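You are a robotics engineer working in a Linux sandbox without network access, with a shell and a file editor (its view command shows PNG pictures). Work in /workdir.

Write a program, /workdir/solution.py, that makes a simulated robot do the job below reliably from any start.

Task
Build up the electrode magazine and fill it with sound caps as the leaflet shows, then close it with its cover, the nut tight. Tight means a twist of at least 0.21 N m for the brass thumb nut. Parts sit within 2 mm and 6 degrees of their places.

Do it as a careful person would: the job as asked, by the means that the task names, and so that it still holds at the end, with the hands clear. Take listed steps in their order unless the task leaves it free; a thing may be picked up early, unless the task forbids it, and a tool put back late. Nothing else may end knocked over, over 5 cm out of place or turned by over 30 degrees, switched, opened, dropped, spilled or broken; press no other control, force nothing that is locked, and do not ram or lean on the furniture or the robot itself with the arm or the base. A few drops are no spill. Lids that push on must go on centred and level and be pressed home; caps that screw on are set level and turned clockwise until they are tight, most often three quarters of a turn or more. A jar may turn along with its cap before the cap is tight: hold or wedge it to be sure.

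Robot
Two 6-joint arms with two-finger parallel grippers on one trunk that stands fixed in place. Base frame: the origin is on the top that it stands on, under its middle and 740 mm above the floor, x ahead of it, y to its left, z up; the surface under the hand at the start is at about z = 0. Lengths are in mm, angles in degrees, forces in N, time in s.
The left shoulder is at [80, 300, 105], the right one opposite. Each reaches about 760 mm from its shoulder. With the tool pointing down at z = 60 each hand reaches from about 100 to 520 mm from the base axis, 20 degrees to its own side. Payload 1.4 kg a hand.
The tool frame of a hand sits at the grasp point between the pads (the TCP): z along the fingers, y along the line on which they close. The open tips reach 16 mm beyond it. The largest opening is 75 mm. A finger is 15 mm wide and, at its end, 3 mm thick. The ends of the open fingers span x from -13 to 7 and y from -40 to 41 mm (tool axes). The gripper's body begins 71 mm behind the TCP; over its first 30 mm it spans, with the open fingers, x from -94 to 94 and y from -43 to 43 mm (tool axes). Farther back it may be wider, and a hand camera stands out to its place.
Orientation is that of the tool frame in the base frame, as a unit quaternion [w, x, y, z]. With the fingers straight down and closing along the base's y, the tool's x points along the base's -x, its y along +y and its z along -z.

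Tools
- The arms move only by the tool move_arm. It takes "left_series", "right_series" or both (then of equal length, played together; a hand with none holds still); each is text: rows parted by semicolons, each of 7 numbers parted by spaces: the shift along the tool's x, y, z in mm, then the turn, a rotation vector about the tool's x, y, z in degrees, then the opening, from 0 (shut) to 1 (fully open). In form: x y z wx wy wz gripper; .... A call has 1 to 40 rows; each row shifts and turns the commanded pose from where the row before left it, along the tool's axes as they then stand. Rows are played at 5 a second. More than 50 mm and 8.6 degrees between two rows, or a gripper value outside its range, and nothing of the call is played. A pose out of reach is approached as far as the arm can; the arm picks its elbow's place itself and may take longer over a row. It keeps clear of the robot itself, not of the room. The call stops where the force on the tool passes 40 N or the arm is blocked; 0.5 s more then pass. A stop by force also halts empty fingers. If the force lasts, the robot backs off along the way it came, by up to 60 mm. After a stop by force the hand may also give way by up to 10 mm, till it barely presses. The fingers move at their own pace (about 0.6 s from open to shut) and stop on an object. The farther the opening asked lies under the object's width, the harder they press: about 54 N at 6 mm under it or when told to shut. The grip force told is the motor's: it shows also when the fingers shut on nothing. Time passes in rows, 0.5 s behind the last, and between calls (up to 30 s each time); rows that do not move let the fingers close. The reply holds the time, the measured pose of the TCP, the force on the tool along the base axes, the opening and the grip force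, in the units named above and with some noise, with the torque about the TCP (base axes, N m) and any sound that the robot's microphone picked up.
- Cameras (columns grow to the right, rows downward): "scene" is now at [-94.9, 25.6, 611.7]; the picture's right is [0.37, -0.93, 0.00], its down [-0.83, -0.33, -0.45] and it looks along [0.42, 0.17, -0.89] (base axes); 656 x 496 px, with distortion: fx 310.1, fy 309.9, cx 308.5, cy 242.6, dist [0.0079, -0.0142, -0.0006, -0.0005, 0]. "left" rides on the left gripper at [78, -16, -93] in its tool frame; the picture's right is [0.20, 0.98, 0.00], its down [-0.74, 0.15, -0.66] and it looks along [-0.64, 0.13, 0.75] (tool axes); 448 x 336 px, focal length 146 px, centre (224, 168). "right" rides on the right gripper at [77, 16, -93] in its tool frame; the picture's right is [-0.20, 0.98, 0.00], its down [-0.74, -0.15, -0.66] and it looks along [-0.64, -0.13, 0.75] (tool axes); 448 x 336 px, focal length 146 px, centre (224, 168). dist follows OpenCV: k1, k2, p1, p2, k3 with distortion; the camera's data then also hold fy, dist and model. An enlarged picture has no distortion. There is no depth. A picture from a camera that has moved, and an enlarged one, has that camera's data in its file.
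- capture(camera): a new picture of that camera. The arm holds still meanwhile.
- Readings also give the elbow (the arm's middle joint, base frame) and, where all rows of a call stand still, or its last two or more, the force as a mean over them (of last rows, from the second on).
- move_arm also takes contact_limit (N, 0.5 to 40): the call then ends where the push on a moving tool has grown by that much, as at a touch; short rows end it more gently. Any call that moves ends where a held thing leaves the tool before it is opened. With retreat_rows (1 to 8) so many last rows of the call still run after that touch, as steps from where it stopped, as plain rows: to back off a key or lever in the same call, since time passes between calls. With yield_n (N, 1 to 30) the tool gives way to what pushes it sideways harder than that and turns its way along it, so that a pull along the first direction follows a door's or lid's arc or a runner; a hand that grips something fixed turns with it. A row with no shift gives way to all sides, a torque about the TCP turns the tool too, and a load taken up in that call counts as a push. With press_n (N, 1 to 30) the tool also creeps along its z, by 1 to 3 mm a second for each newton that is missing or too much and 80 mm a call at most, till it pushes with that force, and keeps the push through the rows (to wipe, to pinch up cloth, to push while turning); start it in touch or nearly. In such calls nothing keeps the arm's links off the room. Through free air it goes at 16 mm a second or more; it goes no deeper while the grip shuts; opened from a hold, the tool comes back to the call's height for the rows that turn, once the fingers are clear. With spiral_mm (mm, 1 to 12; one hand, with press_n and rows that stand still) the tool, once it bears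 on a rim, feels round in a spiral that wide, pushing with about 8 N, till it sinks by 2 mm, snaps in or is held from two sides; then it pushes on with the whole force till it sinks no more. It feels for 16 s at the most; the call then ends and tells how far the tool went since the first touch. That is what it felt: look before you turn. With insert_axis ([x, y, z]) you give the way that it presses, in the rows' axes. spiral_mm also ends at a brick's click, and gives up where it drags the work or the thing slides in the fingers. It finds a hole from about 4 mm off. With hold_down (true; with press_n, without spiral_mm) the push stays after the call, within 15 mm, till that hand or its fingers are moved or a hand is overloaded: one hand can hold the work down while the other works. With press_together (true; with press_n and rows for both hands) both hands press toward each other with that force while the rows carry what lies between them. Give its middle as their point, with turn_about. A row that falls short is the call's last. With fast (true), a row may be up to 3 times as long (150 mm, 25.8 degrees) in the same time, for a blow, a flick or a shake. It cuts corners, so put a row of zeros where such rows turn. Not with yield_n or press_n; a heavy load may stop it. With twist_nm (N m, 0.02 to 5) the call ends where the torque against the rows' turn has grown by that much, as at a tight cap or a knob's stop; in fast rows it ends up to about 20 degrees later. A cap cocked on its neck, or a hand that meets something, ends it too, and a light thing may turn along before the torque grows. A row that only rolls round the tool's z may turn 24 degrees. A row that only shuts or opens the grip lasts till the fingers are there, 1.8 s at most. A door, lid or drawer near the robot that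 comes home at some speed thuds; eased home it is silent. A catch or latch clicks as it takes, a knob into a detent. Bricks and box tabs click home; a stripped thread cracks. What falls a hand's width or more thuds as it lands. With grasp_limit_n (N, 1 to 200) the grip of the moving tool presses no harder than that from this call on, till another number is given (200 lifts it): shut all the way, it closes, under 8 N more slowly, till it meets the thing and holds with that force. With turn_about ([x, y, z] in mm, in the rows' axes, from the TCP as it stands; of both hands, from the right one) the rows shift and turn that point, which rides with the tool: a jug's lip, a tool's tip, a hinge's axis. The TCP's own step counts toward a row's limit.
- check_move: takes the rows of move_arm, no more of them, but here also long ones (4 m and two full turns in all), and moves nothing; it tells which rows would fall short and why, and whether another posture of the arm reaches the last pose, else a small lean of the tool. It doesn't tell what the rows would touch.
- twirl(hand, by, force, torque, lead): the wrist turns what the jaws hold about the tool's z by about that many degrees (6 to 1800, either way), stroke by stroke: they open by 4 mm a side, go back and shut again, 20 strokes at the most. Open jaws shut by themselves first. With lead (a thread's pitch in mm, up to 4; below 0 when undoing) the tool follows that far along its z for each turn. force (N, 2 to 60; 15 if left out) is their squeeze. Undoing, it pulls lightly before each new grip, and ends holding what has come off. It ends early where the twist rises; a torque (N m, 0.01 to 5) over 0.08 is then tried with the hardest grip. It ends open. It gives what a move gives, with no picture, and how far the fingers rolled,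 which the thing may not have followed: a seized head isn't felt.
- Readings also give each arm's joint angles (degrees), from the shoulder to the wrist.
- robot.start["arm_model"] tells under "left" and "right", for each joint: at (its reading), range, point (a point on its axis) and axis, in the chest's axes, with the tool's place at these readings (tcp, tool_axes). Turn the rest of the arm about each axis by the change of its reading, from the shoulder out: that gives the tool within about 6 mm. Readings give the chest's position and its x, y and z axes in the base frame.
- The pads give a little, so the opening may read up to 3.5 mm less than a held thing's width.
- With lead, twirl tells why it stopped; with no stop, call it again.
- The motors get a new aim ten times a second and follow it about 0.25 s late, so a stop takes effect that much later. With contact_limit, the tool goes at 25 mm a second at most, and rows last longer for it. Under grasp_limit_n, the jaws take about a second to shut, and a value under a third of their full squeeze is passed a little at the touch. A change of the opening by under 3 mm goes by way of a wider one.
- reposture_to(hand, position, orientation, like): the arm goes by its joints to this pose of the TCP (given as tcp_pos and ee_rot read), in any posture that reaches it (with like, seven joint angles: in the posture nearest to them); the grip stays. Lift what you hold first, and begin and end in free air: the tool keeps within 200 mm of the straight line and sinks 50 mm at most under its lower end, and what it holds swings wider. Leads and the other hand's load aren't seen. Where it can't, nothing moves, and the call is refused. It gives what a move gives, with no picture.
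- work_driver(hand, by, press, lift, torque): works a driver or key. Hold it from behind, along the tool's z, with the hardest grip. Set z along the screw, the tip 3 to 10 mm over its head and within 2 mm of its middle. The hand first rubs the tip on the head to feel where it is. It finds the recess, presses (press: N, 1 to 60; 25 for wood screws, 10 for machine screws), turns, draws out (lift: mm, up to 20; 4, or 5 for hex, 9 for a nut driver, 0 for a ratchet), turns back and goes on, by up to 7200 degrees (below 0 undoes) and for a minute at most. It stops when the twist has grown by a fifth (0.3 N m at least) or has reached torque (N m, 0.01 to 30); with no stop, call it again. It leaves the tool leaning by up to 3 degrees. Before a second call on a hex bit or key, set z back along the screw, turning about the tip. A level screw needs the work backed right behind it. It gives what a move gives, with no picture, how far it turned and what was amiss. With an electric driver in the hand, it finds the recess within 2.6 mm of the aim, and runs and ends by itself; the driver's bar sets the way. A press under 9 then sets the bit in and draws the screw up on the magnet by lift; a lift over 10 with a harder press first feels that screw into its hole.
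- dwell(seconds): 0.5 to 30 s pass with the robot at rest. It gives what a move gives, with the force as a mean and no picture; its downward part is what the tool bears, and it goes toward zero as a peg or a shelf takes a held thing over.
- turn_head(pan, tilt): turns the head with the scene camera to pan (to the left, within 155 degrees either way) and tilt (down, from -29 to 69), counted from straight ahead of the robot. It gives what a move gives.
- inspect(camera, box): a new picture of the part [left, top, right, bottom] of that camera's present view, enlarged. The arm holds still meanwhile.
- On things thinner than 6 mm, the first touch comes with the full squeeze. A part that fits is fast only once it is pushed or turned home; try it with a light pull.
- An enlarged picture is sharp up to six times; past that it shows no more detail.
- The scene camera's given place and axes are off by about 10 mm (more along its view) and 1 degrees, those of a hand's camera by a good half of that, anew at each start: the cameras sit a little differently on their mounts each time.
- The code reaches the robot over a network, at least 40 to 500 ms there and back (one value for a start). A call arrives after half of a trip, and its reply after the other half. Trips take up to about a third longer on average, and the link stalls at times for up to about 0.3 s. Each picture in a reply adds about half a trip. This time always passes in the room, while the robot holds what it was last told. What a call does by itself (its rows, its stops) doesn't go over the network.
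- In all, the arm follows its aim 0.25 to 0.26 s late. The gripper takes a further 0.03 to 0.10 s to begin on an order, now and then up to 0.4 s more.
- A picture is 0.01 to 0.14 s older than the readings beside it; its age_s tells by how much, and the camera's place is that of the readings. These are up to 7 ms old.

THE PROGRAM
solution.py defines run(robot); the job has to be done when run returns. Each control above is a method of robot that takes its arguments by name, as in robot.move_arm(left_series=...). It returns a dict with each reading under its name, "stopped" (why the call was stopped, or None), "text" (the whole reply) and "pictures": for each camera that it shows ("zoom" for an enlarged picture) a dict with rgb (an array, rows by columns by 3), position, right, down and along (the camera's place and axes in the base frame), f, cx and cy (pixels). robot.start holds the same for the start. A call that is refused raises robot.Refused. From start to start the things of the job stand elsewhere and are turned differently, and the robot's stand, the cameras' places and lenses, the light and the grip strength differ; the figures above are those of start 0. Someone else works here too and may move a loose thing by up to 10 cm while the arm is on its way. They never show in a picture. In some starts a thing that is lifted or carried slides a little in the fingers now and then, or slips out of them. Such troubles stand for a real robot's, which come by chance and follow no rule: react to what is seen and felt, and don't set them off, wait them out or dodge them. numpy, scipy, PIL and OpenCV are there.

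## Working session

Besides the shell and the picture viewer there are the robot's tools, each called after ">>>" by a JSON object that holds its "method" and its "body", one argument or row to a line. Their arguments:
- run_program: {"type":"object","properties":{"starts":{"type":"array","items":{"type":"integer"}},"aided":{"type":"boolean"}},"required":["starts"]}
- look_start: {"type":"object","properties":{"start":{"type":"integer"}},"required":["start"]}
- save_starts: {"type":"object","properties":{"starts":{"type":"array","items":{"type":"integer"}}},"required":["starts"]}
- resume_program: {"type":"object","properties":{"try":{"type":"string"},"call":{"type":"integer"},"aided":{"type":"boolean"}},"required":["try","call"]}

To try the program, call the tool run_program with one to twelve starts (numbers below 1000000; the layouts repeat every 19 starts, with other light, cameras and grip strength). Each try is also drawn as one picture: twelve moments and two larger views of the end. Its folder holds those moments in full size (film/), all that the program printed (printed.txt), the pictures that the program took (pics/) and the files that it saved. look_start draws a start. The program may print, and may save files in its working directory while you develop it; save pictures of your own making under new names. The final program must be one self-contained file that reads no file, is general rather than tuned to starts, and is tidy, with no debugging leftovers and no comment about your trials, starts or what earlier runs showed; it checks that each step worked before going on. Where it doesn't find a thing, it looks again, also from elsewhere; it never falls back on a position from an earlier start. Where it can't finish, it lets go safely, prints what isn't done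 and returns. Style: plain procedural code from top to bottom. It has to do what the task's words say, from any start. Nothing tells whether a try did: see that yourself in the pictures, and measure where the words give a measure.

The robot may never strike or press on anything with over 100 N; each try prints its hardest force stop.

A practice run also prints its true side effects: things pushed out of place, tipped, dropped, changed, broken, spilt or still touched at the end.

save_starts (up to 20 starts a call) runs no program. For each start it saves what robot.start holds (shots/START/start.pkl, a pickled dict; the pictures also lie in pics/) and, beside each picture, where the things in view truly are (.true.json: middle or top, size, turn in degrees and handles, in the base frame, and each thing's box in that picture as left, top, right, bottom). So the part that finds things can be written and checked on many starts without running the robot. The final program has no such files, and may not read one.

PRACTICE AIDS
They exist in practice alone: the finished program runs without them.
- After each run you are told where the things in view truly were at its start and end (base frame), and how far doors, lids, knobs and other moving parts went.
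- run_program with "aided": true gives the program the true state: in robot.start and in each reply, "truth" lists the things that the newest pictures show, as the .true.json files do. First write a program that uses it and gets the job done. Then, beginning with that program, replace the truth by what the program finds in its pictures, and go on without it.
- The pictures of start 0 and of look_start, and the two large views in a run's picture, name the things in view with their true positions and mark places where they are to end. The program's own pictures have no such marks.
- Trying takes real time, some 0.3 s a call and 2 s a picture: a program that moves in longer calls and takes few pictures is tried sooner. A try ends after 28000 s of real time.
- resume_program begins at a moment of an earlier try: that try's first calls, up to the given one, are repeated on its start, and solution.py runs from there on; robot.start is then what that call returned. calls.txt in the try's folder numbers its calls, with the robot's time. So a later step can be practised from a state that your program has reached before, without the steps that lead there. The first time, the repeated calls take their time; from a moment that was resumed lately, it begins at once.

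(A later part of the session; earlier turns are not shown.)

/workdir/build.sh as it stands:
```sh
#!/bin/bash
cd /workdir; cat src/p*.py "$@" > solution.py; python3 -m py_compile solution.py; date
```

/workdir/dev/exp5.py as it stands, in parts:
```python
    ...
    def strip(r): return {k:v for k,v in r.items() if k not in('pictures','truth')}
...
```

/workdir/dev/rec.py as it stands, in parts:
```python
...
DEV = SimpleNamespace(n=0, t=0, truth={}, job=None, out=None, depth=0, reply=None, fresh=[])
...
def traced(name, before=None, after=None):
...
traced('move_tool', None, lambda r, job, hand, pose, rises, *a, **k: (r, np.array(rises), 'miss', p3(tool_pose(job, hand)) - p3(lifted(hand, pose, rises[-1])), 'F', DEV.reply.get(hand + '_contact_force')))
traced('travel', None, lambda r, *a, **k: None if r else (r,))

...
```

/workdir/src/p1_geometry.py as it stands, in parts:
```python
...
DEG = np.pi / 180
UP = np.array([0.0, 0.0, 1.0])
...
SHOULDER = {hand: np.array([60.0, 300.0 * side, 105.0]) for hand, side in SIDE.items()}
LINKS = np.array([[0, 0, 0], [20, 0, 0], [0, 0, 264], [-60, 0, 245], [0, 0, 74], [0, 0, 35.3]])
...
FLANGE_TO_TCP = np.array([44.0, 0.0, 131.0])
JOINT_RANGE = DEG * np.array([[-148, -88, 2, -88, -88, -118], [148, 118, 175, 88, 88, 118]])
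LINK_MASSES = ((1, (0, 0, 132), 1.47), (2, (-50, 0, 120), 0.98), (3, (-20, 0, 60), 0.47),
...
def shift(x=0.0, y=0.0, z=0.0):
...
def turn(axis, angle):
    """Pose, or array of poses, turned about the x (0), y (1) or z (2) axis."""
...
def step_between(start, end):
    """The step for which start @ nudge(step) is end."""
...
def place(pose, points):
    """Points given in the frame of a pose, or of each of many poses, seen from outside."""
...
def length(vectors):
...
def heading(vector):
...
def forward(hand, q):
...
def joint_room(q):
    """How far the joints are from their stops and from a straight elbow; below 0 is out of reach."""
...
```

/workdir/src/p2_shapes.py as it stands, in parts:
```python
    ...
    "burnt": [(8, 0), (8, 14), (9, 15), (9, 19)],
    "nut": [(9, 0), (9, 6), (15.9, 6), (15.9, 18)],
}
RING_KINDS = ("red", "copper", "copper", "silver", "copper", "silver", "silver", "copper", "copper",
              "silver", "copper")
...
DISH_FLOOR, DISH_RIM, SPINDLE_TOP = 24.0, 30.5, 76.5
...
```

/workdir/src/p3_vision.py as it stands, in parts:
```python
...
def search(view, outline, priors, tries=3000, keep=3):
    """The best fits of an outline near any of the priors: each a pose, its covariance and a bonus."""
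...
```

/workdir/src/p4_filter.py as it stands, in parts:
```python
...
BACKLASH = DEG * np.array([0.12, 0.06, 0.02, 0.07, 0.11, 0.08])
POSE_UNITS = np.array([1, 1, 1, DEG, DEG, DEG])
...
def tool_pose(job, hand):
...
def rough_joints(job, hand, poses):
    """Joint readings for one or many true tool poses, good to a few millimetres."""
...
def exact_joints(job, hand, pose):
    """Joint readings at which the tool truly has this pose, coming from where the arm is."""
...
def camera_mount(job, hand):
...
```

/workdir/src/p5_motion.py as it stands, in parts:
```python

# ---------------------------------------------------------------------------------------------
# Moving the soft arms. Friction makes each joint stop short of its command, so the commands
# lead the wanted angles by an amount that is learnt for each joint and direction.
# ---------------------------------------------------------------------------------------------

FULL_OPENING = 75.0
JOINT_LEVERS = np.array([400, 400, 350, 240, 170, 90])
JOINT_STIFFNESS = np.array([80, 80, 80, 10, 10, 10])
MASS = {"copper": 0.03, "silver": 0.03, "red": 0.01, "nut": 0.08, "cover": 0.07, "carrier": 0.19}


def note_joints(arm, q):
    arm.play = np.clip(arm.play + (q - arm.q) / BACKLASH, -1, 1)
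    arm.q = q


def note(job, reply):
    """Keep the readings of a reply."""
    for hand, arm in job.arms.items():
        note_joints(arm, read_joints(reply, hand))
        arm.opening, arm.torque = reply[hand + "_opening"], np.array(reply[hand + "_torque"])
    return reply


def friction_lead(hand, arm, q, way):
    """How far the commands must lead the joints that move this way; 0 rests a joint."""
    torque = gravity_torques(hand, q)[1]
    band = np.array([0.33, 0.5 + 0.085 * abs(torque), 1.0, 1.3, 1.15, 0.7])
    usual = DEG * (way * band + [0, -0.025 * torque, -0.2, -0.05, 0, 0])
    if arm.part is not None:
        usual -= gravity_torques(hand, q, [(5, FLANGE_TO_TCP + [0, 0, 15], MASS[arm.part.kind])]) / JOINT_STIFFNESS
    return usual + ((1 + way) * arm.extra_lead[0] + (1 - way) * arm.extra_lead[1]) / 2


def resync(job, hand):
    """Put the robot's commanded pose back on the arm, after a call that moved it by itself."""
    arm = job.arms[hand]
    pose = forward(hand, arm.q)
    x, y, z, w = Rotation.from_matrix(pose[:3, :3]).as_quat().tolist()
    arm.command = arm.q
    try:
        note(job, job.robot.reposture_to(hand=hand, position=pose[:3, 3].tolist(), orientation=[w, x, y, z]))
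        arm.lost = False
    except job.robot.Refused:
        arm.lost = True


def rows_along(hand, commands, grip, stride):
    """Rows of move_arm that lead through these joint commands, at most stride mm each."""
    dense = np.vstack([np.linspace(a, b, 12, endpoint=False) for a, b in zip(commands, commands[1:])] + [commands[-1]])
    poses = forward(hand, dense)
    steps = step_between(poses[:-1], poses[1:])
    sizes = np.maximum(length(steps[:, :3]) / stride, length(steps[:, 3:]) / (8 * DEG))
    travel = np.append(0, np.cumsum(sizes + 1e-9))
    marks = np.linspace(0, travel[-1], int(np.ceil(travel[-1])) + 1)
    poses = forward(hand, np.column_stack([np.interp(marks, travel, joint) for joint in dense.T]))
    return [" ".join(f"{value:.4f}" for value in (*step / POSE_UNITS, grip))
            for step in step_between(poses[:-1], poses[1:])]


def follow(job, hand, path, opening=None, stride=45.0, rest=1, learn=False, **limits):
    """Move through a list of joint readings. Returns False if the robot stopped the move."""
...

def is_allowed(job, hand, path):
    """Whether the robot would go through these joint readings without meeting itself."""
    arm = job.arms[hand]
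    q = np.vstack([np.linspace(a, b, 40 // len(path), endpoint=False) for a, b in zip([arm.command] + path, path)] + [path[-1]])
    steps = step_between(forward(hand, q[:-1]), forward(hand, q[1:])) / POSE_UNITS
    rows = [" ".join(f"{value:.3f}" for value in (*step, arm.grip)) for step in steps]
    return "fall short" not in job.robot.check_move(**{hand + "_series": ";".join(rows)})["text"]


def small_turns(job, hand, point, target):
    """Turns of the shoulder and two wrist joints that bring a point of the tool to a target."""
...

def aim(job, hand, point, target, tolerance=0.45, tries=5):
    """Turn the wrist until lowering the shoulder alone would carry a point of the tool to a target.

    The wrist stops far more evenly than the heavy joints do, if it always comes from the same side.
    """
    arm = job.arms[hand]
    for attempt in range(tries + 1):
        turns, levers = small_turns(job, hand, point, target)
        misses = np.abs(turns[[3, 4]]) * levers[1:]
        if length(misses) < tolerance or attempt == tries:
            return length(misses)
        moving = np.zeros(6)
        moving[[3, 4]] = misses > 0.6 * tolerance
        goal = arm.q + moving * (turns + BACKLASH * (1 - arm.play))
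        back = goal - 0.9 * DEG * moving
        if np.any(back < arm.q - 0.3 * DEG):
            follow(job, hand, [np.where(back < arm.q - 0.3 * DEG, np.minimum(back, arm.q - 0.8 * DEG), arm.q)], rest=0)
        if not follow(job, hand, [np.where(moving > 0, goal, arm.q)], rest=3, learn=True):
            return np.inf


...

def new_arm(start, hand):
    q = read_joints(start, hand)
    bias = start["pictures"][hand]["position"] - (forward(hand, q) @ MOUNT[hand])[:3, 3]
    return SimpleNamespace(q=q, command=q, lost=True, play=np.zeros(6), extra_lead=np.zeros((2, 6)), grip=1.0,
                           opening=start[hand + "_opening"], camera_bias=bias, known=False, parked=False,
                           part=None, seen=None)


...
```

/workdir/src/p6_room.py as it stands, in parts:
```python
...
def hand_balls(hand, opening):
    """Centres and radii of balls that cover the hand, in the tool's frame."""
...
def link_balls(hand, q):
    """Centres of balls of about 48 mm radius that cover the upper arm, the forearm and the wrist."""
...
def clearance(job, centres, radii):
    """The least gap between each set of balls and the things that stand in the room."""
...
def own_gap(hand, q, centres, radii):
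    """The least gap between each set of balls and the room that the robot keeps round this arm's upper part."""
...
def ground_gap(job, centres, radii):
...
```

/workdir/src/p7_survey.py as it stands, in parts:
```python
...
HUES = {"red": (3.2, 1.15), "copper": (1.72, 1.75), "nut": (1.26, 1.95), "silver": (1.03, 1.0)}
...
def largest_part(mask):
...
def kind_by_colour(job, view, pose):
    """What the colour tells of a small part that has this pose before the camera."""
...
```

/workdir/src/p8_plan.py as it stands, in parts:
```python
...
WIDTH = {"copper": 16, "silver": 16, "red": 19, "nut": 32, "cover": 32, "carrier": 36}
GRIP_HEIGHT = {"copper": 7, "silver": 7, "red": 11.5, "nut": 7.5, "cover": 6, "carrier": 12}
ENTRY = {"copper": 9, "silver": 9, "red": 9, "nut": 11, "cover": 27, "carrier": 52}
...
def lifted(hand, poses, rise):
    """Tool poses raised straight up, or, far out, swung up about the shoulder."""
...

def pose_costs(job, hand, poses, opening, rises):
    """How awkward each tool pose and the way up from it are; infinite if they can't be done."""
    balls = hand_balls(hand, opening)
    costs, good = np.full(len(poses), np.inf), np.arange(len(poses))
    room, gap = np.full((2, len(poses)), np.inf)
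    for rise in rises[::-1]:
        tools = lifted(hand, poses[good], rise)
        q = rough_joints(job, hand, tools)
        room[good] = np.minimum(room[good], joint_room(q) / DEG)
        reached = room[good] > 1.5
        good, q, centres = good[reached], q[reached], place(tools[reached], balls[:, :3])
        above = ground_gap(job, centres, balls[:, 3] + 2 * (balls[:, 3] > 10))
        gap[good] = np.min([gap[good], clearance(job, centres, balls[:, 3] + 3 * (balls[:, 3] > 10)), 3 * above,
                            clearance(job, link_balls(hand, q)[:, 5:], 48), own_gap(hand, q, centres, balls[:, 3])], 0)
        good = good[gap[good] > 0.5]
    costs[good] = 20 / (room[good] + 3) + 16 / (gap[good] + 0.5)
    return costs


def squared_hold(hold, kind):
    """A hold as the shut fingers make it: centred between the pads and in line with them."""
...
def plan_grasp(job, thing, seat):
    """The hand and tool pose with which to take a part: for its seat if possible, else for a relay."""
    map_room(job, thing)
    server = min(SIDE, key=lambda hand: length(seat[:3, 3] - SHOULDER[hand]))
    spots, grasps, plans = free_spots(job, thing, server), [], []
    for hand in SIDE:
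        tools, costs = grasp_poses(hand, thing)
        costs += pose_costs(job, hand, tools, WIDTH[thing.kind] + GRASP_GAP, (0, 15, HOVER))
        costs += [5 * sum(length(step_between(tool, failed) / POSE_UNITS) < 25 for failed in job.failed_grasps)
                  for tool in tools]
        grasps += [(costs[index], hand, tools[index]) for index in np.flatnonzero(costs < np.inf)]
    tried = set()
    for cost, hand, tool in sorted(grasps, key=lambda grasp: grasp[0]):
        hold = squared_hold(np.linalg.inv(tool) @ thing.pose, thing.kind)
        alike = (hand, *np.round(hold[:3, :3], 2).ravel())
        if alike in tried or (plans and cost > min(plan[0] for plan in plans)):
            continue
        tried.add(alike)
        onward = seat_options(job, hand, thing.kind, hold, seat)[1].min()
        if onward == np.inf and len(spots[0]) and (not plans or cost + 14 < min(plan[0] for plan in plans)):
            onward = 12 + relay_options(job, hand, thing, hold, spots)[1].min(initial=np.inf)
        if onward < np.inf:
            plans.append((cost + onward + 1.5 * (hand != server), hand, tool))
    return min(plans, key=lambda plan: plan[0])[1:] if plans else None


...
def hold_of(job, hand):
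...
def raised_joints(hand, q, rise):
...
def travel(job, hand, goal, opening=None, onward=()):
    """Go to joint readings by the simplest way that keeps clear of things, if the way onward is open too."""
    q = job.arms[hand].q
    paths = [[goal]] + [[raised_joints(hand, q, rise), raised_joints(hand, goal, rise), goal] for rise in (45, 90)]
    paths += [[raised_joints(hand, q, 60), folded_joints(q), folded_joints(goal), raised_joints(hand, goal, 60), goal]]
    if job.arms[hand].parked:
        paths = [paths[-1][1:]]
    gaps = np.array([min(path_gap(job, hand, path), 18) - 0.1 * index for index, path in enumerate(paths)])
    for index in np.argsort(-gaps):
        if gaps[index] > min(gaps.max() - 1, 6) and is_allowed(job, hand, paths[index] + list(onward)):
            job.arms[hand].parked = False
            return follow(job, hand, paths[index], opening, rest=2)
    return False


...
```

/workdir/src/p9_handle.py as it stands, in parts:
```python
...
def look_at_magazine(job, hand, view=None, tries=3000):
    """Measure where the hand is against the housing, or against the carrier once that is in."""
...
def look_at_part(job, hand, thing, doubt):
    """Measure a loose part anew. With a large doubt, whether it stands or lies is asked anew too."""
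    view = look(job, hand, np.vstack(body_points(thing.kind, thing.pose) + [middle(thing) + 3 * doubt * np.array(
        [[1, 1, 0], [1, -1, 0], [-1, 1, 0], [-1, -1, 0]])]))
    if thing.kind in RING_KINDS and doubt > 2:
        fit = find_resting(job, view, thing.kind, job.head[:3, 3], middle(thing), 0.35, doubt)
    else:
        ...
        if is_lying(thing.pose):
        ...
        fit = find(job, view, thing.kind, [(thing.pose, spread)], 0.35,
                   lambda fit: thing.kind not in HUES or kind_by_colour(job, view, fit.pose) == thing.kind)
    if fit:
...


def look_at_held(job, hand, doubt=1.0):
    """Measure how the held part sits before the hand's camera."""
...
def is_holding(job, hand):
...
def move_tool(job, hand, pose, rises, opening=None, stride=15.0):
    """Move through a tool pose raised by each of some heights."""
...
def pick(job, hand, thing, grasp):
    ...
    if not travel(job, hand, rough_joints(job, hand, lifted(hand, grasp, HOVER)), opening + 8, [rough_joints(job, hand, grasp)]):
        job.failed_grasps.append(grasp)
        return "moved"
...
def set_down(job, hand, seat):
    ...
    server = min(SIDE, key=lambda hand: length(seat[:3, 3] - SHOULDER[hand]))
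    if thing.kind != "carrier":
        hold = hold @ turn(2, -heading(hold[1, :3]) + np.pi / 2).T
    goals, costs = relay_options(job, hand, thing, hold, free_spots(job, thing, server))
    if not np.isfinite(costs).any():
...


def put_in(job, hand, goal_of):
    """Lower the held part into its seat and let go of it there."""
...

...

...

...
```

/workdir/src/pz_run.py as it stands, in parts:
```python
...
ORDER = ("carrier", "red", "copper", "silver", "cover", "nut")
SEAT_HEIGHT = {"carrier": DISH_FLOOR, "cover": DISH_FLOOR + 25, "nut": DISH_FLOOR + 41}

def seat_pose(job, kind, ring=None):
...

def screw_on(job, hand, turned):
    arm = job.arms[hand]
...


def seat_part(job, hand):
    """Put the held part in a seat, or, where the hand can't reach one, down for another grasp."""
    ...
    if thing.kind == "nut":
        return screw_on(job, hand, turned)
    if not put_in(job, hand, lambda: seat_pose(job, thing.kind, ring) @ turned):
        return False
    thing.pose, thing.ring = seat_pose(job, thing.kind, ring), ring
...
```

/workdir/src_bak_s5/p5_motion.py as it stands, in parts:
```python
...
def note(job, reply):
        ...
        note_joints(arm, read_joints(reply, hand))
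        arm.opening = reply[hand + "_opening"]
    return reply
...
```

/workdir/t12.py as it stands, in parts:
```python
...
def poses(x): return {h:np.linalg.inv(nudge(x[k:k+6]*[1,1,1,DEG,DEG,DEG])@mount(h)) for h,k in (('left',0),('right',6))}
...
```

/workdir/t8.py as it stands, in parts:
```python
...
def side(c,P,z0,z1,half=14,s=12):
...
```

```bash
cd /workdir
python3 - <<'EOF'
def sub(p,a,b,n=1):
    s=open(p).read();assert a in s,(p,a);open(p,'w').write(s.replace(a,b) if n==0 else s.replace(a,b,n))
sub('src/p1_geometry.py','[[-148, -88, 2, -88, -88, -118], [148, 118, 175, 88, 88, 118]]','[[-147, -87, 3, -87, -87, -117], [147, 117, 174, 87, 87, 117]]')
sub('src/p2_shapes.py','"nut": [(9, 0), (9, 6), (15.9, 6), (15.9, 18)],','"nut": [(8.5, 0), (9, 0.5), (9, 6), (15.3, 6), (15.8, 6.5), (15.8, 17.5), (15.3, 18)],')
sub('src/p5_motion.py','''    pose = forward(hand, arm.q)
    x, y, z, w = Rotation.from_matrix(pose[:3, :3]).as_quat().tolist()
    arm.command = arm.q
''','''    arm.command = np.clip(arm.q, *JOINT_RANGE)
    pose = forward(hand, arm.command)
    x, y, z, w = Rotation.from_matrix(pose[:3, :3]).as_quat().tolist()
''')
sub('src/p5_motion.py','''    except job.robot.Refused:
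        arm.lost = True''','''    except job.robot.Refused:
        arm.command, arm.lost = arm.q, True''')
sub('src/p5_motion.py','length(steps[:, 3:]) / (8 * DEG))','length(steps[:, 3:]) / (min(8, 0.8 * stride) * DEG))')
s=open('src/p5_motion.py').read()
a=s.index('def aim(');b=s.index('def new_arm')
s=s[:a]+'''def aim(job, hand, point, target, tolerance, tries=4):
    """Turn the wrist until lowering the shoulder alone would carry a point of the tool to a target.

    The wrist stops far more evenly than the heavy joints do, if it always comes from the same side.
    Returns the miss that there was before.
    """
    arm, before = job.arms[hand], None
    for _ in range(tries):
        turns, levers = small_turns(job, hand, point, target)
        misses = np.abs(turns[[3, 4]]) * levers[1:]
        before = before or length(misses)
        if length(misses) < tolerance:
            break
        moving = np.zeros(6)
        moving[[3, 4]] = misses > 0.6 * tolerance
        goal = arm.q + moving * (turns + BACKLASH * (1 - arm.play))
        back = goal - 0.9 * DEG * moving
        if np.any(back < arm.q - 0.3 * DEG):
            follow(job, hand, [np.where(back < arm.q - 0.3 * DEG, np.minimum(back, arm.q - 0.8 * DEG), arm.q)], rest=0)
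        if not follow(job, hand, [np.where(moving > 0, goal, arm.q)], rest=3, learn=True):
            break
    return before


def lower(job, hand, point, height, tolerance=1.0):
    """Bring a point of the tool down to a height by the shoulder alone; returns how far above it stays."""
    arm, extra = job.arms[hand], 0.0
    for attempt in range(4):
        spot = place(tool_pose(job, hand), [point])[0]
        if spot[2] < height + tolerance or attempt == 3:
            return spot[2] - height
        turn_by = (spot[2] - height + extra) / (length((spot - SHOULDER[hand])[:2]) - LINKS[1, 0])
        follow(job, hand, [arm.q + (turn_by + BACKLASH[1] * (1 - arm.play[1])) * np.eye(6)[1]], stride=5.0)
        extra += 1.0


'''+s[b:]
open('src/p5_motion.py','w').write(s)

s=open('src/p9_handle.py').read()
a=s.index('def put_in(')
s=s[:a]+'''def held_offset(job, hand, seat):
    """Where the foot of the held part is, in the frame of a seat."""
    return (np.linalg.inv(seat) @ tool_pose(job, hand) @ hold_of(job, hand))[:3, 3]


def line_up(job, hand, goal_of, tolerance):
    """Bring the held part over the mouth of its seat, so that the shoulder alone can lower it in."""
    entry = ENTRY[job.arms[hand].part.kind]

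    def tool(rise):
        return goal_of() @ shift(z=rise) @ np.linalg.inv(hold_of(job, hand))

    if not travel(job, hand, rough_joints(job, hand, tool(entry + 20)), onward=[rough_joints(job, hand, tool(2))]):
        return False
    for _ in range(3):
        if not (look_at_magazine(job, hand) and look_at_held(job, hand)):
            return False
        mouth = exact_joints(job, hand, tool(entry - 2))
        if not follow(job, hand, [raised_joints(hand, mouth, rise) for rise in (16, 8)], stride=15, rest=2, learn=True):
            return False
        for _ in range(3):
            look_at_magazine(job, hand)
            if aim(job, hand, hold_of(job, hand)[:3, 3], place(goal_of(), [(entry - 2) * UP])[0], tolerance) < 1.6 * tolerance:
                break
        planned = hold_of(job, hand)
        if look_at_held(job, hand) and length((hold_of(job, hand) - planned)[:3, 3]) < 0.8:
            return True
    return False


def put_in(job, hand, goal_of):
    """Lower the held part into its seat, still holding it."""
    kind = job.arms[hand].part.kind
    for _ in range(4):
        if not line_up(job, hand, goal_of, 0.7 if kind in RING_KINDS else 1.0):
            return False
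        lower(job, hand, hold_of(job, hand)[:3, 3], goal_of()[2, 3] + ENTRY[kind] - 7)
        look_at_magazine(job, hand)
        if kind not in RING_KINDS and held_offset(job, hand, goal_of())[2] < ENTRY[kind] - 3:
            move_tool(job, hand, goal_of() @ np.linalg.inv(hold_of(job, hand)), np.linspace(ENTRY[kind] - 9, 0, 4), stride=9)
            lower(job, hand, hold_of(job, hand)[:3, 3], goal_of()[2, 3])
            look_at_magazine(job, hand)
        if look_at_held(job, hand) and held_offset(job, hand, goal_of())[2] < (4.5 if kind in RING_KINDS else 2.5):
            return True
        move_tool(job, hand, goal_of() @ np.linalg.inv(hold_of(job, hand)), np.linspace(10, ENTRY[kind] + 15, 3))
    return False
'''
s=s.replace('''    if thing.kind != "carrier":
        hold = hold @ turn(2, -heading(hold[1, :3]) + np.pi / 2).T
''','')
s=s.replace('''lambda fit: thing.kind not in HUES or kind_by_colour(job, view, fit.pose) == thing.kind)''','''None)''').replace('''0.35,
                   None)''','0.35)')
open('src/p9_handle.py','w').write(s)

open('src/pa_nut.py','w').write('''

# ---------------------------------------------------------------------------------------------
# Screwing on the nut
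# ---------------------------------------------------------------------------------------------

NUT_HOLD = shift(z=16 + GRIP_HEIGHT["nut"]) @ turn(1, np.pi)
NUT_SEAT = DISH_FLOOR + 41
TIGHT_READING = 0.5  # N m; the wrist's own friction makes up 0.1 to 0.15 of it


def nut_pose(job, yaw, height):
    return job.fixed["housing"] @ shift(z=height) @ turn(2, yaw)


def stroke_yaws(job, hand):
    """The longest run of headings through which the hand can turn the nut clockwise."""
    yaws = -DEG * np.arange(0, 720, 10)
    tools = nut_pose(job, yaws, NUT_SEAT) @ np.linalg.inv(NUT_HOLD)
    possible = np.isfinite(pose_costs(job, hand, tools, WIDTH["nut"] + 16, (2, 15)))
    return yaws[largest_part(possible & (np.abs(rough_joints(job, hand, tools)[:, 5]) < 108 * DEG))]


def turn_hand(job, hand, yaws, height, hold, stride=5.0, **limits):
    path = [exact_joints(job, hand, nut_pose(job, yaw, height) @ np.linalg.inv(hold)) for yaw in yaws]
    return follow(job, hand, path, stride=stride, rest=2, **limits)


def nut_height(job, hand):
    """Height of the held nut's foot above the work top, or None if it isn't seen on the spindle."""
    if look_at_magazine(job, hand) and look_at_held(job, hand):
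        offset = held_offset(job, hand, job.fixed["housing"])
        if length(offset[:2]) < 3:
            return offset[2]
    return None


def start_thread(job, hand, yaws):
    """Set the nut on the spindle and turn it, lightly pressed, until it holds against a pull."""
    for _ in range(5):
        if not line_up(job, hand, lambda: nut_pose(job, yaws[0], NUT_SEAT), 0.5):
            return False
        lower(job, hand, hold_of(job, hand)[:3, 3], SPINDLE_TOP - 5)
        height = nut_height(job, hand)
        if height and height < SPINDLE_TOP - 0.5:
            turn_hand(job, hand, yaws, height - 6, hold_of(job, hand), twist_nm=0.45)
        yaw = heading((np.linalg.inv(job.fixed["housing"]) @ tool_pose(job, hand) @ hold_of(job, hand))[:3, 0])
        turn_hand(job, hand, [yaw], SPINDLE_TOP + 5, hold_of(job, hand))
        height = nut_height(job, hand)
        if height and height < SPINDLE_TOP - 2:
            return turn_hand(job, hand, [yaw], height, hold_of(job, hand))
    return False


def regrip_nut(job, hand, yaws, height):
    """Open the fingers, turn them back to the start of a stroke and shut them on the nut again."""
    arm = job.arms[hand]
    done = [heading((np.linalg.inv(nut_pose(job, yaw, 0)) @ tool_pose(job, hand) @ NUT_HOLD)[:3, 0]) for yaw in yaws]
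    follow(job, hand, [], WIDTH["nut"] + 18, rest=2)
    part, arm.part = arm.part, None
    turn_hand(job, hand, yaws[np.argmin(np.abs(done))::-1], height + 1, NUT_HOLD, 15.0)
    look_at_magazine(job, hand)
    aim(job, hand, NUT_HOLD[:3, 3], nut_pose(job, 0, height)[:3, 3], 1.5)
    lower(job, hand, NUT_HOLD[:3, 3], height + 0.5)
    follow(job, hand, [], 0.0, rest=2)
    arm.part = part
    arm.seen = np.linalg.inv(tool_pose(job, hand) @ camera_mount(job, hand)) @ nut_pose(job, yaws[0], height)
    return is_holding(job, hand)


def twist_felt(job, hand):
    """The twist that the hand puts on what it holds, as a mean of some readings."""
    torques = [note(job, job.robot.dwell(seconds=0.5))[hand + "_torque"] for _ in range(3)]
    return np.mean(torques, 0) @ -forward(hand, job.arms[hand].q)[:3, 2]


def screw_on(job, hand):
    """Run the held nut down stroke by stroke. Returns the last twist once it is down and tight, else None."""
    yaws = stroke_yaws(job, hand)
    if len(yaws) < 5 or not start_thread(job, hand, yaws):
        return None
    height = nut_height(job, hand) or SPINDLE_TOP - 5
    for _ in range(400 // len(yaws)):
        if not regrip_nut(job, hand, yaws, height):
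            continue
        if not turn_hand(job, hand, yaws, height - 1, hold_of(job, hand), twist_nm=0.35):
            regrip_nut(job, hand, yaws, height)
            for yaw in yaws[0] - DEG * np.arange(3, 31, 3):
                turn_hand(job, hand, [yaw], height - 1, hold_of(job, hand))
                twist = twist_felt(job, hand)
                if twist > TIGHT_READING:
                    return twist if (nut_height(job, hand) or height) < NUT_SEAT + 1.5 else None
        height = nut_height(job, hand) or height
    return None
''')
s=open('src/pz_run.py').read()
a=s.index('def screw_on');b=s.index('def seat_part')
s=s[:a]+s[b:]
s=s.replace('''        return screw_on(job, hand, turned)
    if not put_in(job, hand, lambda: seat_pose(job, thing.kind, ring) @ turned):
        return False''','''        twist = screw_on(job, hand)
        print("twist", twist)
        if not twist:
            return False
    elif not put_in(job, hand, lambda: seat_pose(job, thing.kind, ring) @ turned):
        return False''').replace('"nut": DISH_FLOOR + 41','"nut": NUT_SEAT')
open('src/pz_run.py','w').write(s)
sub('src/p5_motion.py','''        arm.opening, arm.torque = reply[hand + "_opening"], np.array(reply[hand + "_torque"])''','''        arm.opening = reply[hand + "_opening"]''')
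sub('dev/rec.py','''traced('travel',''','''for _n in ('line_up', 'screw_on', 'start_thread'):
    traced(_n, lambda job, hand, *a, **k: (hand,), lambda r, *a, **k: (r,))
for _n in ('aim', 'lower', 'twist_felt', 'regrip_nut'):
    traced(_n, None, lambda r, *a, **k: (r,))
traced('turn_hand', None, lambda r, job, hand, *a, **k: (r, DEV.reply.get(hand + '_torque'), 'q6', job.arms[hand].q[5] / DEG))
traced('travel',''')
EOF
ls src; sed -n '/def twist_felt/,/^def screw/p' src/pa_nut.py
```

```text
p1_geometry.py
p2_shapes.py
p3_vision.py
p4_filter.py
p5_motion.py
p6_room.py
p7_survey.py
p8_plan.py
p9_handle.py
pa_nut.py
pz_run.py
def twist_felt(job, hand):
    """The twist that the hand puts on what it holds, as a mean of some readings."""
    torques = [note(job, job.robot.dwell(seconds=0.5))[hand + "_torque"] for _ in range(3)]
    return np.mean(torques, 0) @ -forward(hand, job.arms[hand].q)[:3, 2]


def screw_on(job, hand):
```

```bash
cd /workdir && cat > ed.py <<'EOF'
def sub(p,a,b):
    s=open(p).read();assert s.count(a)==1,(p,a,s.count(a));open(p,'w').write(s.replace(a,b))
def fn(p,name,text):
    """replace the whole top-level function"""
    import re
    s=open(p).read();a=s.index('def '+name+'(');m=re.search(r'\n\n\n(?=\S)',s[a:]);b=a+m.start()+1 if m else len(s)
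    open(p,'w').write(s[:a]+text.strip('\n')+'\n'+s[b:] if text else s[:a]+s[b+2:])
EOF
python3 - <<'EOF'
from ed import *
fn('src/p8_plan.py','pose_costs','''
def pose_costs(job, hand, poses, opening, rises):
    """How awkward each tool pose and the way up from it are; infinite if they can't be done."""
    balls = hand_balls(hand, opening)
    costs, good = np.full(len(poses), np.inf), np.arange(len(poses))
    room, gap, own = np.full((3, len(poses)), np.inf)
    for rise in rises[::-1]:
        tools = lifted(hand, poses[good], rise)
        q = rough_joints(job, hand, tools)
        room[good] = np.minimum(room[good], joint_room(q) / DEG)
        reached = room[good] > 0.5
        good, q, centres = good[reached], q[reached], place(tools[reached], balls[:, :3])
        above = ground_gap(job, centres, balls[:, 3] + 2 * (balls[:, 3] > 10))
        own[good] = np.minimum(own[good], own_gap(hand, q, centres, balls[:, 3]))
        gap[good] = np.min([gap[good], clearance(job, centres, balls[:, 3] + 3 * (balls[:, 3] > 10)), 3 * above,
                            clearance(job, link_balls(hand, q)[:, 5:], 48), own[good] + 25], 0)
        good = good[gap[good] > 0.5]
    costs[good] = 20 / (room[good] + 4) + 16 / (gap[good] + 0.5) + np.maximum(12 - own[good], 0) / 3
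    return costs
''')
sub('src/p8_plan.py','''        costs += [5 * sum(length(step_between(tool, failed) / POSE_UNITS) < 25 for failed in job.failed_grasps)
                  for tool in tools]
''','''        for failed, width in job.failed_grasps:
            costs += 40 * np.exp(-(length(step_between(failed, tools) / POSE_UNITS) / width) ** 2)
''')
sub('src/p8_plan.py','is_allowed(job, hand, paths[index] + list(onward))','is_allowed(job, hand, paths[index] + list(onward), opening)')
sub('src/p5_motion.py','def is_allowed(job, hand, path):','def is_allowed(job, hand, path, opening=None):')
sub('src/p5_motion.py','''    rows = [" ".join(f"{value:.3f}" for value in (*step, arm.grip)) for step in steps]
''','''    grip = arm.grip if opening is None else opening / FULL_OPENING
    rows = [" ".join(f"{value:.3f}" for value in (*step, grip)) for step in steps]
''')
sub('src/p5_motion.py','''    arm = job.arms[hand]
    q = np.vstack([np.linspace(a, b, 40 // len(path)''','''    arm = job.arms[hand]
    if arm.lost:
        resync(job, hand)
    q = np.vstack([np.linspace(a, b, 40 // len(path)''')
sub('src/p9_handle.py','job.failed_grasps.append(grasp)','job.failed_grasps.append((grasp, 20))')
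EOF
./build.sh dev/rec.py
```

```text
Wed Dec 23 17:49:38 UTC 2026
```

>>> {"method": "run_program", "body": {
  "starts": [0,2,3,5,11,13,16,18],
  "aided": true
}}

```text
start 0: the program ran to its end; ended at 4008 s after 3436 calls; force stops 1, the hardest at 40 N; side effects: cm dome5 is still touched; picture: runs/025_start0/film.png
truly, at the start (base frame, mm): black cap carrier middle [268.0, 371.0, 13.0], turned 29.0 degrees; red end stop middle [271.0, 10.0, 11.0], turned -103.0 degrees; domed copper cap middle [287.0, -188.0, 11.0], turned 123.0 degrees; domed copper cap middle [107.0, 170.0, 11.0], turned -62.0 degrees; pointed silver cap middle [177.0, -177.0, 16.0], turned -168.0 degrees; domed copper cap middle [408.0, -144.0, 11.0], turned 32.0 degrees; pointed silver cap middle [417.0, -4.0, 12.0], turned -117.0 degrees; pointed silver cap middle [363.0, 258.0, 12.0], turned -144.0 degrees; domed copper cap middle [429.0, -94.0, 11.0], turned 9.0 degrees; domed copper cap middle [173.0, -89.0, 15.0], turned -11.0 degrees; pointed silver cap middle [494.0, 117.0, 12.0], turned -76.0 degrees; domed copper cap middle [166.0, 108.0, 11.0], turned -133.0 degrees; clear magazine cover middle [456.0, 516.0, 8.0], turned 175.0 degrees; brass thumb nut middle [579.0, 62.0, 9.0], turned -82.0 degrees; leaflet middle [601.0, -249.0, 133.0], turned -149.0 degrees; burnt welding cap middle [245.0, -37.0, 14.0], turned -135.0 degrees
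truly, at the end (base frame, mm): black cap carrier middle [336.0, 103.0, 37.0], turned -135.0 degrees; red end stop middle [295.0, 143.0, 35.0], turned 0.0 degrees; domed copper cap middle [287.0, -188.0, 11.0], turned 123.0 degrees; pointed silver cap middle [177.0, -177.0, 16.0], turned -168.0 degrees; domed copper cap middle [282.0, 82.0, 35.0], turned 70.0 degrees; pointed silver cap middle [417.0, -4.0, 12.0], turned -117.0 degrees; pointed silver cap middle [363.0, 258.0, 12.0], turned -144.0 degrees; domed copper cap middle [258.0, 435.0, 11.0], turned -65.0 degrees; domed copper cap middle [282.0, 114.0, 57.0], turned 32.0 degrees; pointed silver cap middle [494.0, 117.0, 12.0], turned -76.0 degrees; domed copper cap middle [333.0, 45.0, 35.0], turned -129.0 degrees; clear magazine cover middle [456.0, 516.0, 8.0], turned 175.0 degrees; brass thumb nut middle [579.0, 62.0, 9.0], turned -82.0 degrees; burnt welding cap middle [245.0, -37.0, 14.0], turned -135.0 degrees; blue cap tray middle [177.0, -71.0, 5.0], turned -135.0 degrees; burnt welding cap middle [143.0, -71.0, 14.0], turned -135.0 degrees
not done

start 2: the program ran to its end; ended at 7368 s after 6054 calls; force stops 0; side effects: none; picture: runs/025_start2/film.png
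truly, at the start (base frame, mm): black cap carrier middle [179.0, -5.0, 13.0], turned 3.0 degrees; red end stop middle [161.0, -404.0, 11.0], turned 19.0 degrees; domed copper cap middle [470.0, -399.0, 11.0], turned 119.0 degrees; domed copper cap middle [472.0, -356.0, 11.0], turned 43.0 degrees; pointed silver cap middle [198.0, -126.0, 12.0], turned 23.0 degrees; domed copper cap middle [391.0, -492.0, 15.0], turned -163.0 degrees; pointed silver cap middle [385.0, -629.0, 12.0], turned -157.0 degrees; pointed silver cap middle [460.0, -573.0, 12.0], turned 136.0 degrees; domed copper cap middle [510.0, -457.0, 11.0], turned -29.0 degrees; domed copper cap middle [281.0, -647.0, 11.0], turned 76.0 degrees; pointed silver cap middle [449.0, -206.0, 12.0], turned 125.0 degrees; domed copper cap middle [334.0, -460.0, 15.0], turned 141.0 degrees; clear magazine cover middle [269.0, 183.0, 8.0], turned 169.0 degrees; brass thumb nut middle [393.0, -93.0, 9.0], turned -34.0 degrees; burnt welding cap middle [301.0, -499.0, 14.0], turned -90.0 degrees; blue cap tray middle [325.0, -475.0, 5.0], turned -90.0 degrees
truly, at the end (base frame, mm): black cap carrier middle [314.0, -240.0, 37.0], turned -91.0 degrees; red end stop middle [257.0, -240.0, 35.0], turned 77.0 degrees; domed copper cap middle [352.0, -285.0, 35.0], turned 49.0 degrees; domed copper cap middle [324.0, -183.0, 35.0], turned -23.0 degrees; pointed silver cap middle [371.0, -225.0, 36.0], turned -33.0 degrees; domed copper cap middle [353.0, -197.0, 35.0], turned 159.0 degrees; pointed silver cap middle [385.0, -629.0, 12.0], turned -157.0 degrees; pointed silver cap middle [322.0, -298.0, 36.0], turned 141.0 degrees; domed copper cap middle [266.0, -271.0, 35.0], turned 66.0 degrees; domed copper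 cap middle [266.0, -208.0, 35.0], turned 162.0 degrees; pointed silver cap middle [370.0, -257.0, 36.0], turned 167.0 degrees; domed copper cap middle [290.0, -293.0, 35.0], turned 42.0 degrees; clear magazine cover middle [269.0, 183.0, 8.0], turned 169.0 degrees; brass thumb nut middle [393.0, -93.0, 9.0], turned -34.0 degrees; blue cap tray middle [325.0, -475.0, 5.0], turned -90.0 degrees; hand brush middle [730.0, -760.0, 39.0], turned -12.0 degrees
not done

start 3: the program ran to its end; ended at 19842 s after 15333 calls; force stops 1, the hardest at 40 N; side effects: cm cone1 is still touched; picture: runs/025_start3/film.png
truly, at the start (base frame, mm): black cap carrier middle [228.0, 52.0, 13.0], turned -48.0 degrees; red end stop middle [118.0, -160.0, 11.0], turned 106.0 degrees; domed copper cap middle [64.0, -123.0, 11.0], turned -147.0 degrees; domed copper cap middle [412.0, -266.0, 11.0], turned 1.0 degrees; pointed silver cap middle [305.0, -526.0, 16.0], turned 3.0 degrees; domed copper cap middle [211.0, -400.0, 15.0], turned -163.0 degrees; pointed silver cap middle [191.0, -442.0, 16.0], turned -100.0 degrees; pointed silver cap middle [418.0, -188.0, 12.0], turned -141.0 degrees; domed copper cap middle [426.0, -327.0, 11.0], turned 87.0 degrees; domed copper cap middle [223.0, -586.0, 11.0], turned -2.0 degrees; pointed silver cap middle [463.0, -513.0, 12.0], turned 127.0 degrees; domed copper cap middle [165.0, -303.0, 11.0], turned 0.0 degrees; clear magazine cover middle [339.0, 268.0, 8.0], turned 160.0 degrees; brass thumb nut middle [474.0, -241.0, 9.0], turned -148.0 degrees; burnt welding cap middle [255.0, -465.0, 14.0], turned -89.0 degrees; blue cap tray middle [279.0, -441.0, 5.0], turned -89.0 degrees
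truly, at the end (base frame, mm): black cap carrier middle [265.0, -190.0, 37.0], turned -91.0 degrees; red end stop middle [207.0, -190.0, 35.0], turned 100.0 degrees; domed copper cap middle [240.0, -243.0, 35.0], turned 136.0 degrees; domed copper cap middle [303.0, -147.0, 35.0], turned -123.0 degrees; pointed silver cap middle [311.0, -535.0, 15.0], turned 2.0 degrees; domed copper cap middle [274.0, -133.0, 35.0], turned -32.0 degrees; pointed silver cap middle [320.0, -208.0, 36.0], turned -103.0 degrees; pointed silver cap middle [321.0, -175.0, 36.0], turned -127.0 degrees; domed copper cap middle [302.0, -235.0, 35.0], turned -168.0 degrees; domed copper cap middle [216.0, -158.0, 35.0], turned 142.0 degrees; pointed silver cap middle [463.0, -513.0, 12.0], turned 127.0 degrees; domed copper cap middle [215.0, -221.0, 35.0], turned 57.0 degrees; clear magazine cover middle [339.0, 268.0, 8.0], turned 160.0 degrees; brass thumb nut middle [474.0, -241.0, 9.0], turned -148.0 degrees; burnt welding cap middle [255.0, -466.0, 14.0], turned -89.0 degrees; blue cap tray middle [279.0, -441.0, 5.0], turned -89.0 degrees
not done

start 5: the program ran to its end; ended at 6931 s after 4958 calls; force stops 0; side effects: cm dome2 is still touched; picture: runs/025_start5/film.png
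truly, at the start (base frame, mm): black cap carrier middle [168.0, -23.0, 13.0], turned -68.0 degrees; red end stop middle [488.0, -274.0, 11.0], turned 164.0 degrees; domed copper cap middle [183.0, -209.0, 11.0], turned 11.0 degrees; pointed silver cap middle [248.0, -398.0, 16.0], turned 45.0 degrees; domed copper cap middle [326.0, -550.0, 15.0], turned -127.0 degrees; pointed silver cap middle [445.0, -434.0, 12.0], turned -175.0 degrees; pointed silver cap middle [184.0, -658.0, 12.0], turned -83.0 degrees; domed copper cap middle [483.0, -376.0, 11.0], turned 154.0 degrees; domed copper cap middle [256.0, -470.0, 15.0], turned -128.0 degrees; pointed silver cap middle [429.0, -319.0, 12.0], turned 89.0 degrees; domed copper cap middle [504.0, -133.0, 11.0], turned 85.0 degrees; clear magazine cover middle [292.0, 218.0, 8.0], turned 11.0 degrees; brass thumb nut middle [471.0, 9.0, 9.0], turned 52.0 degrees; burnt welding cap middle [284.0, -507.0, 14.0], turned -82.0 degrees; blue cap tray middle [305.0, -479.0, 5.0], turned -82.0 degrees; burnt welding cap middle [319.0, -405.0, 14.0], turned -82.0 degrees
truly, at the end (base frame, mm): black cap carrier middle [315.0, -240.0, 37.0], turned -90.0 degrees; red end stop middle [256.0, -240.0, 35.0], turned 43.0 degrees; domed copper cap middle [354.0, -285.0, 62.0], turned 147.0 degrees; pointed silver cap middle [248.0, -398.0, 16.0], turned 45.0 degrees; domed copper cap middle [326.0, -550.0, 15.0], turned -127.0 degrees; pointed silver cap middle [445.0, -434.0, 12.0], turned -175.0 degrees; pointed silver cap middle [184.0, -658.0, 12.0], turned -83.0 degrees; domed copper cap middle [242.0, 36.0, 11.0], turned -93.0 degrees; domed copper cap middle [145.0, 10.0, 11.0], turned 17.0 degrees; domed copper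 cap middle [504.0, -133.0, 11.0], turned 85.0 degrees; clear magazine cover middle [292.0, 218.0, 8.0], turned 11.0 degrees; brass thumb nut middle [471.0, 9.0, 9.0], turned 52.0 degrees; burnt welding cap middle [319.0, -405.0, 14.0], turned -82.0 degrees; blue cap tray middle [305.0, -479.0, 5.0], turned -82.0 degrees; leaflet middle [657.0, -200.0, 133.0], turned -95.0 degrees
not done

start 11: the program ran to its end; ended at 4350 s after 2942 calls; force stops 0; side effects: cm dome4 is still touched; picture: runs/025_start11/film.png
truly, at the start (base frame, mm): black cap carrier middle [414.0, 357.0, 13.0], turned 42.0 degrees; red end stop middle [455.0, -54.0, 11.0], turned 72.0 degrees; domed copper cap middle [280.0, 210.0, 11.0], turned -178.0 degrees; domed copper cap middle [445.0, 8.0, 11.0], turned -115.0 degrees; pointed silver cap middle [127.0, 170.0, 12.0], turned -100.0 degrees; domed copper cap middle [414.0, -68.0, 11.0], turned 62.0 degrees; pointed silver cap middle [250.0, 111.0, 12.0], turned 143.0 degrees; pointed silver cap middle [187.0, 69.0, 16.0], turned -139.0 degrees; domed copper cap middle [104.0, 50.0, 11.0], turned -135.0 degrees; domed copper cap middle [259.0, 261.0, 11.0], turned 93.0 degrees; pointed silver cap middle [380.0, -103.0, 12.0], turned 58.0 degrees; domed copper cap middle [519.0, 9.0, 11.0], turned -144.0 degrees; clear magazine cover middle [629.0, 413.0, 8.0], turned -129.0 degrees; brass thumb nut middle [596.0, 90.0, 9.0], turned 176.0 degrees; hand brush middle [297.0, -524.0, 39.0], turned -57.0 degrees; leaflet middle [652.0, -80.0, 133.0], turned -128.0 degrees
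truly, at the end (base frame, mm): black cap carrier middle [371.0, 138.0, 37.0], turned -136.0 degrees; red end stop middle [331.0, 179.0, 35.0], turned 100.0 degrees; domed copper cap middle [316.0, 119.0, 35.0], turned -151.0 degrees; domed copper cap middle [419.0, 171.0, 35.0], turned 95.0 degrees; pointed silver cap middle [127.0, 170.0, 12.0], turned -100.0 degrees; domed copper cap middle [366.0, 80.0, 35.0], turned 75.0 degrees; pointed silver cap middle [250.0, 111.0, 12.0], turned 143.0 degrees; pointed silver cap middle [187.0, 69.0, 16.0], turned -139.0 degrees; domed copper cap middle [364.0, 194.0, 56.0], turned 177.0 degrees; domed copper cap middle [314.0, 151.0, 35.0], turned 92.0 degrees; pointed silver cap middle [380.0, -103.0, 12.0], turned 58.0 degrees; domed copper cap middle [429.0, 141.0, 35.0], turned -149.0 degrees; clear magazine cover middle [629.0, 413.0, 8.0], turned -129.0 degrees; brass thumb nut middle [596.0, 90.0, 9.0], turned 176.0 degrees; burnt welding cap middle [280.0, -2.0, 14.0], turned -135.0 degrees; blue cap tray middle [212.0, -35.0, 5.0], turned -135.0 degrees
not done

start 13: the program did not end by itself; ended at 23583 s after 19392 calls; force stops 1, the hardest at 40 N; side effects: cm dome6 is still touched; picture: runs/025_start13/film.png
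truly, at the start (base frame, mm): black cap carrier middle [139.0, -34.0, 13.0], turned -175.0 degrees; domed copper cap middle [492.0, -364.0, 11.0], turned -66.0 degrees; domed copper cap middle [468.0, -228.0, 11.0], turned 78.0 degrees; pointed silver cap middle [326.0, -585.0, 16.0], turned -8.0 degrees; domed copper cap middle [296.0, -677.0, 11.0], turned 26.0 degrees; pointed silver cap middle [229.0, -523.0, 16.0], turned -118.0 degrees; pointed silver cap middle [483.0, -325.0, 12.0], turned 170.0 degrees; domed copper cap middle [293.0, -423.0, 15.0], turned 118.0 degrees; domed copper cap middle [435.0, -349.0, 11.0], turned 121.0 degrees; domed copper cap middle [484.0, -278.0, 11.0], turned 112.0 degrees; clear magazine cover middle [232.0, 203.0, 8.0], turned 41.0 degrees; brass thumb nut middle [436.0, 27.0, 9.0], turned -4.0 degrees; burnt welding cap middle [344.0, -423.0, 14.0], turned -90.0 degrees; blue cap tray middle [319.0, -495.0, 5.0], turned -90.0 degrees; burnt welding cap middle [295.0, -519.0, 14.0], turned -90.0 degrees; leaflet middle [648.0, -143.0, 133.0], turned -96.0 degrees
truly, at the end (base frame, mm): black cap carrier middle [315.0, -240.0, 37.0], turned -90.0 degrees; red end stop middle [257.0, -240.0, 35.0], turned 135.0 degrees; domed copper cap middle [285.0, 5.0, 11.0], turned 127.0 degrees; domed copper cap middle [334.0, -64.0, 11.0], turned -115.0 degrees; domed copper cap middle [352.0, -284.0, 35.0], turned 179.0 degrees; domed copper cap middle [238.0, -64.0, 50.0], turned 95.0 degrees; clear magazine cover middle [232.0, 203.0, 8.0], turned 41.0 degrees; brass thumb nut middle [436.0, 27.0, 9.0], turned -4.0 degrees; leaflet middle [648.0, -143.0, 133.0], turned -96.0 degrees; blue cap tray middle [319.0, -495.0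, 5.0], turned -90.0 degrees

start 16: the program ran to its end; ended at 13993 s after 12120 calls; force stops 1, the hardest at 40 N; side effects: none; picture: runs/025_start16/film.png
truly, at the start (base frame, mm): black cap carrier middle [146.0, -147.0, 13.0], turned 136.0 degrees; red end stop middle [413.0, -369.0, 11.0], turned -169.0 degrees; domed copper cap middle [567.0, -82.0, 11.0], turned 53.0 degrees; pointed silver cap middle [295.0, -347.0, 12.0], turned -67.0 degrees; domed copper cap middle [486.0, -351.0, 15.0], turned -21.0 degrees; pointed silver cap middle [419.0, -281.0, 12.0], turned 32.0 degrees; pointed silver cap middle [719.0, -181.0, 12.0], turned 1.0 degrees; domed copper cap middle [547.0, -44.0, 11.0], turned -87.0 degrees; domed copper cap middle [478.0, -514.0, 11.0], turned -19.0 degrees; pointed silver cap middle [673.0, -207.0, 12.0], turned -28.0 degrees; domed copper cap middle [525.0, -96.0, 11.0], turned -150.0 degrees; clear magazine cover middle [238.0, 126.0, 8.0], turned -23.0 degrees; brass thumb nut middle [407.0, 7.0, 9.0], turned 56.0 degrees; burnt welding cap middle [532.0, -250.0, 14.0], turned -45.0 degrees; blue cap tray middle [566.0, -318.0, 5.0], turned -45.0 degrees; burnt welding cap middle [566.0, -352.0, 14.0], turned -45.0 degrees
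truly, at the end (base frame, mm): black cap carrier middle [392.0, -160.0, 37.0], turned -45.0 degrees; red end stop middle [351.0, -200.0, 35.0], turned 167.0 degrees; domed copper cap middle [336.0, -173.0, 35.0], turned -43.0 degrees; domed copper cap middle [413.0, -214.0, 35.0], turned -113.0 degrees; pointed silver cap middle [295.0, -347.0, 12.0], turned -67.0 degrees; domed copper cap middle [380.0, -216.0, 35.0], turned -46.0 degrees; pointed silver cap middle [395.0, -312.0, 12.0], turned -135.0 degrees; pointed silver cap middle [719.0, -181.0, 12.0], turned 1.0 degrees; domed copper cap middle [388.0, -101.0, 35.0], turned 171.0 degrees; domed copper cap middle [357.0, -113.0, 35.0], turned 38.0 degrees; pointed silver cap middle [673.0, -207.0, 12.0], turned -28.0 degrees; domed copper cap middle [450.0, -163.0, 35.0], turned -120.0 degrees; clear magazine cover middle [238.0, 126.0, 8.0], turned -23.0 degrees; brass thumb nut middle [407.0, 7.0, 9.0], turned 56.0 degrees; burnt welding cap middle [532.0, -250.0, 14.0], turned -45.0 degrees; blue cap tray middle [566.0, -318.0, 5.0], turned -45.0 degrees
not done

start 18: the program ran to its end; ended at 8002 s after 6423 calls; force stops 0; side effects: none; picture: runs/025_start18/film.png
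truly, at the start (base frame, mm): black cap carrier middle [415.0, 375.0, 13.0], turned -13.0 degrees; red end stop middle [178.0, 18.0, 15.0], turned -173.0 degrees; domed copper cap middle [277.0, 83.0, 11.0], turned -12.0 degrees; domed copper cap middle [327.0, -32.0, 15.0], turned 38.0 degrees; pointed silver cap middle [92.0, 58.0, 12.0], turned -180.0 degrees; domed copper cap middle [120.0, 1.0, 15.0], turned -20.0 degrees; pointed silver cap middle [343.0, 14.0, 12.0], turned -66.0 degrees; pointed silver cap middle [383.0, -99.0, 12.0], turned 155.0 degrees; domed copper cap middle [444.0, -1.0, 11.0], turned -26.0 degrees; domed copper cap middle [169.0, -93.0, 15.0], turned -26.0 degrees; pointed silver cap middle [316.0, -130.0, 12.0], turned -148.0 degrees; domed copper cap middle [460.0, -78.0, 11.0], turned 54.0 degrees; clear magazine cover middle [621.0, 233.0, 8.0], turned -29.0 degrees; brass thumb nut middle [476.0, 30.0, 9.0], turned 44.0 degrees; leaflet middle [587.0, -227.0, 133.0], turned -153.0 degrees; burnt welding cap middle [280.0, -2.0, 14.0], turned -135.0 degrees
truly, at the end (base frame, mm): black cap carrier middle [371.0, 138.0, 37.0], turned -135.0 degrees; red end stop middle [330.0, 179.0, 35.0], turned -136.0 degrees; domed copper cap middle [367.0, 80.0, 35.0], turned 103.0 degrees; domed copper cap middle [316.0, 118.0, 35.0], turned -54.0 degrees; pointed silver cap middle [92.0, 58.0, 12.0], turned -180.0 degrees; domed copper cap middle [429.0, 143.0, 35.0], turned -60.0 degrees; pointed silver cap middle [343.0, 14.0, 12.0], turned -66.0 degrees; pointed silver cap middle [383.0, -99.0, 12.0], turned 155.0 degrees; domed copper cap middle [314.0, 150.0, 35.0], turned 125.0 degrees; domed copper cap middle [358.0, 195.0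, 35.0], turned 143.0 degrees; pointed silver cap middle [316.0, -130.0, 12.0], turned -148.0 degrees; domed copper cap middle [417.0, 173.0, 35.0], turned 84.0 degrees; clear magazine cover middle [621.0, 233.0, 8.0], turned -29.0 degrees; brass thumb nut middle [476.0, 30.0, 9.0], turned 44.0 degrees; burnt welding cap middle [280.0, -2.0, 14.0], turned -135.0 degrees; blue cap tray middle [212.0, -35.0, 5.0], turned -135.0 degrees
not done
```

```bash
cd /workdir; wc -l runs/025*/log.txt; du -sh runs/025*; df -h /workdir | tail -1
```

```text
   3508 runs/025_start0/log.txt
   2822 runs/025_start11/log.txt
  22550 runs/025_start13/log.txt
  13943 runs/025_start16/log.txt
   7095 runs/025_start18/log.txt
   6315 runs/025_start2/log.txt
  17510 runs/025_start3/log.txt
   5164 runs/025_start5/log.txt
  78907 total
459M	runs/025_start0
550M	runs/025_start11
2.0G	runs/025_start13
1.5G	runs/025_start16
994M	runs/025_start18
829M	runs/025_start2
1.6G	runs/025_start3
649M	runs/025_start5
/dev/vda        252G   13G   70G  15% /
```

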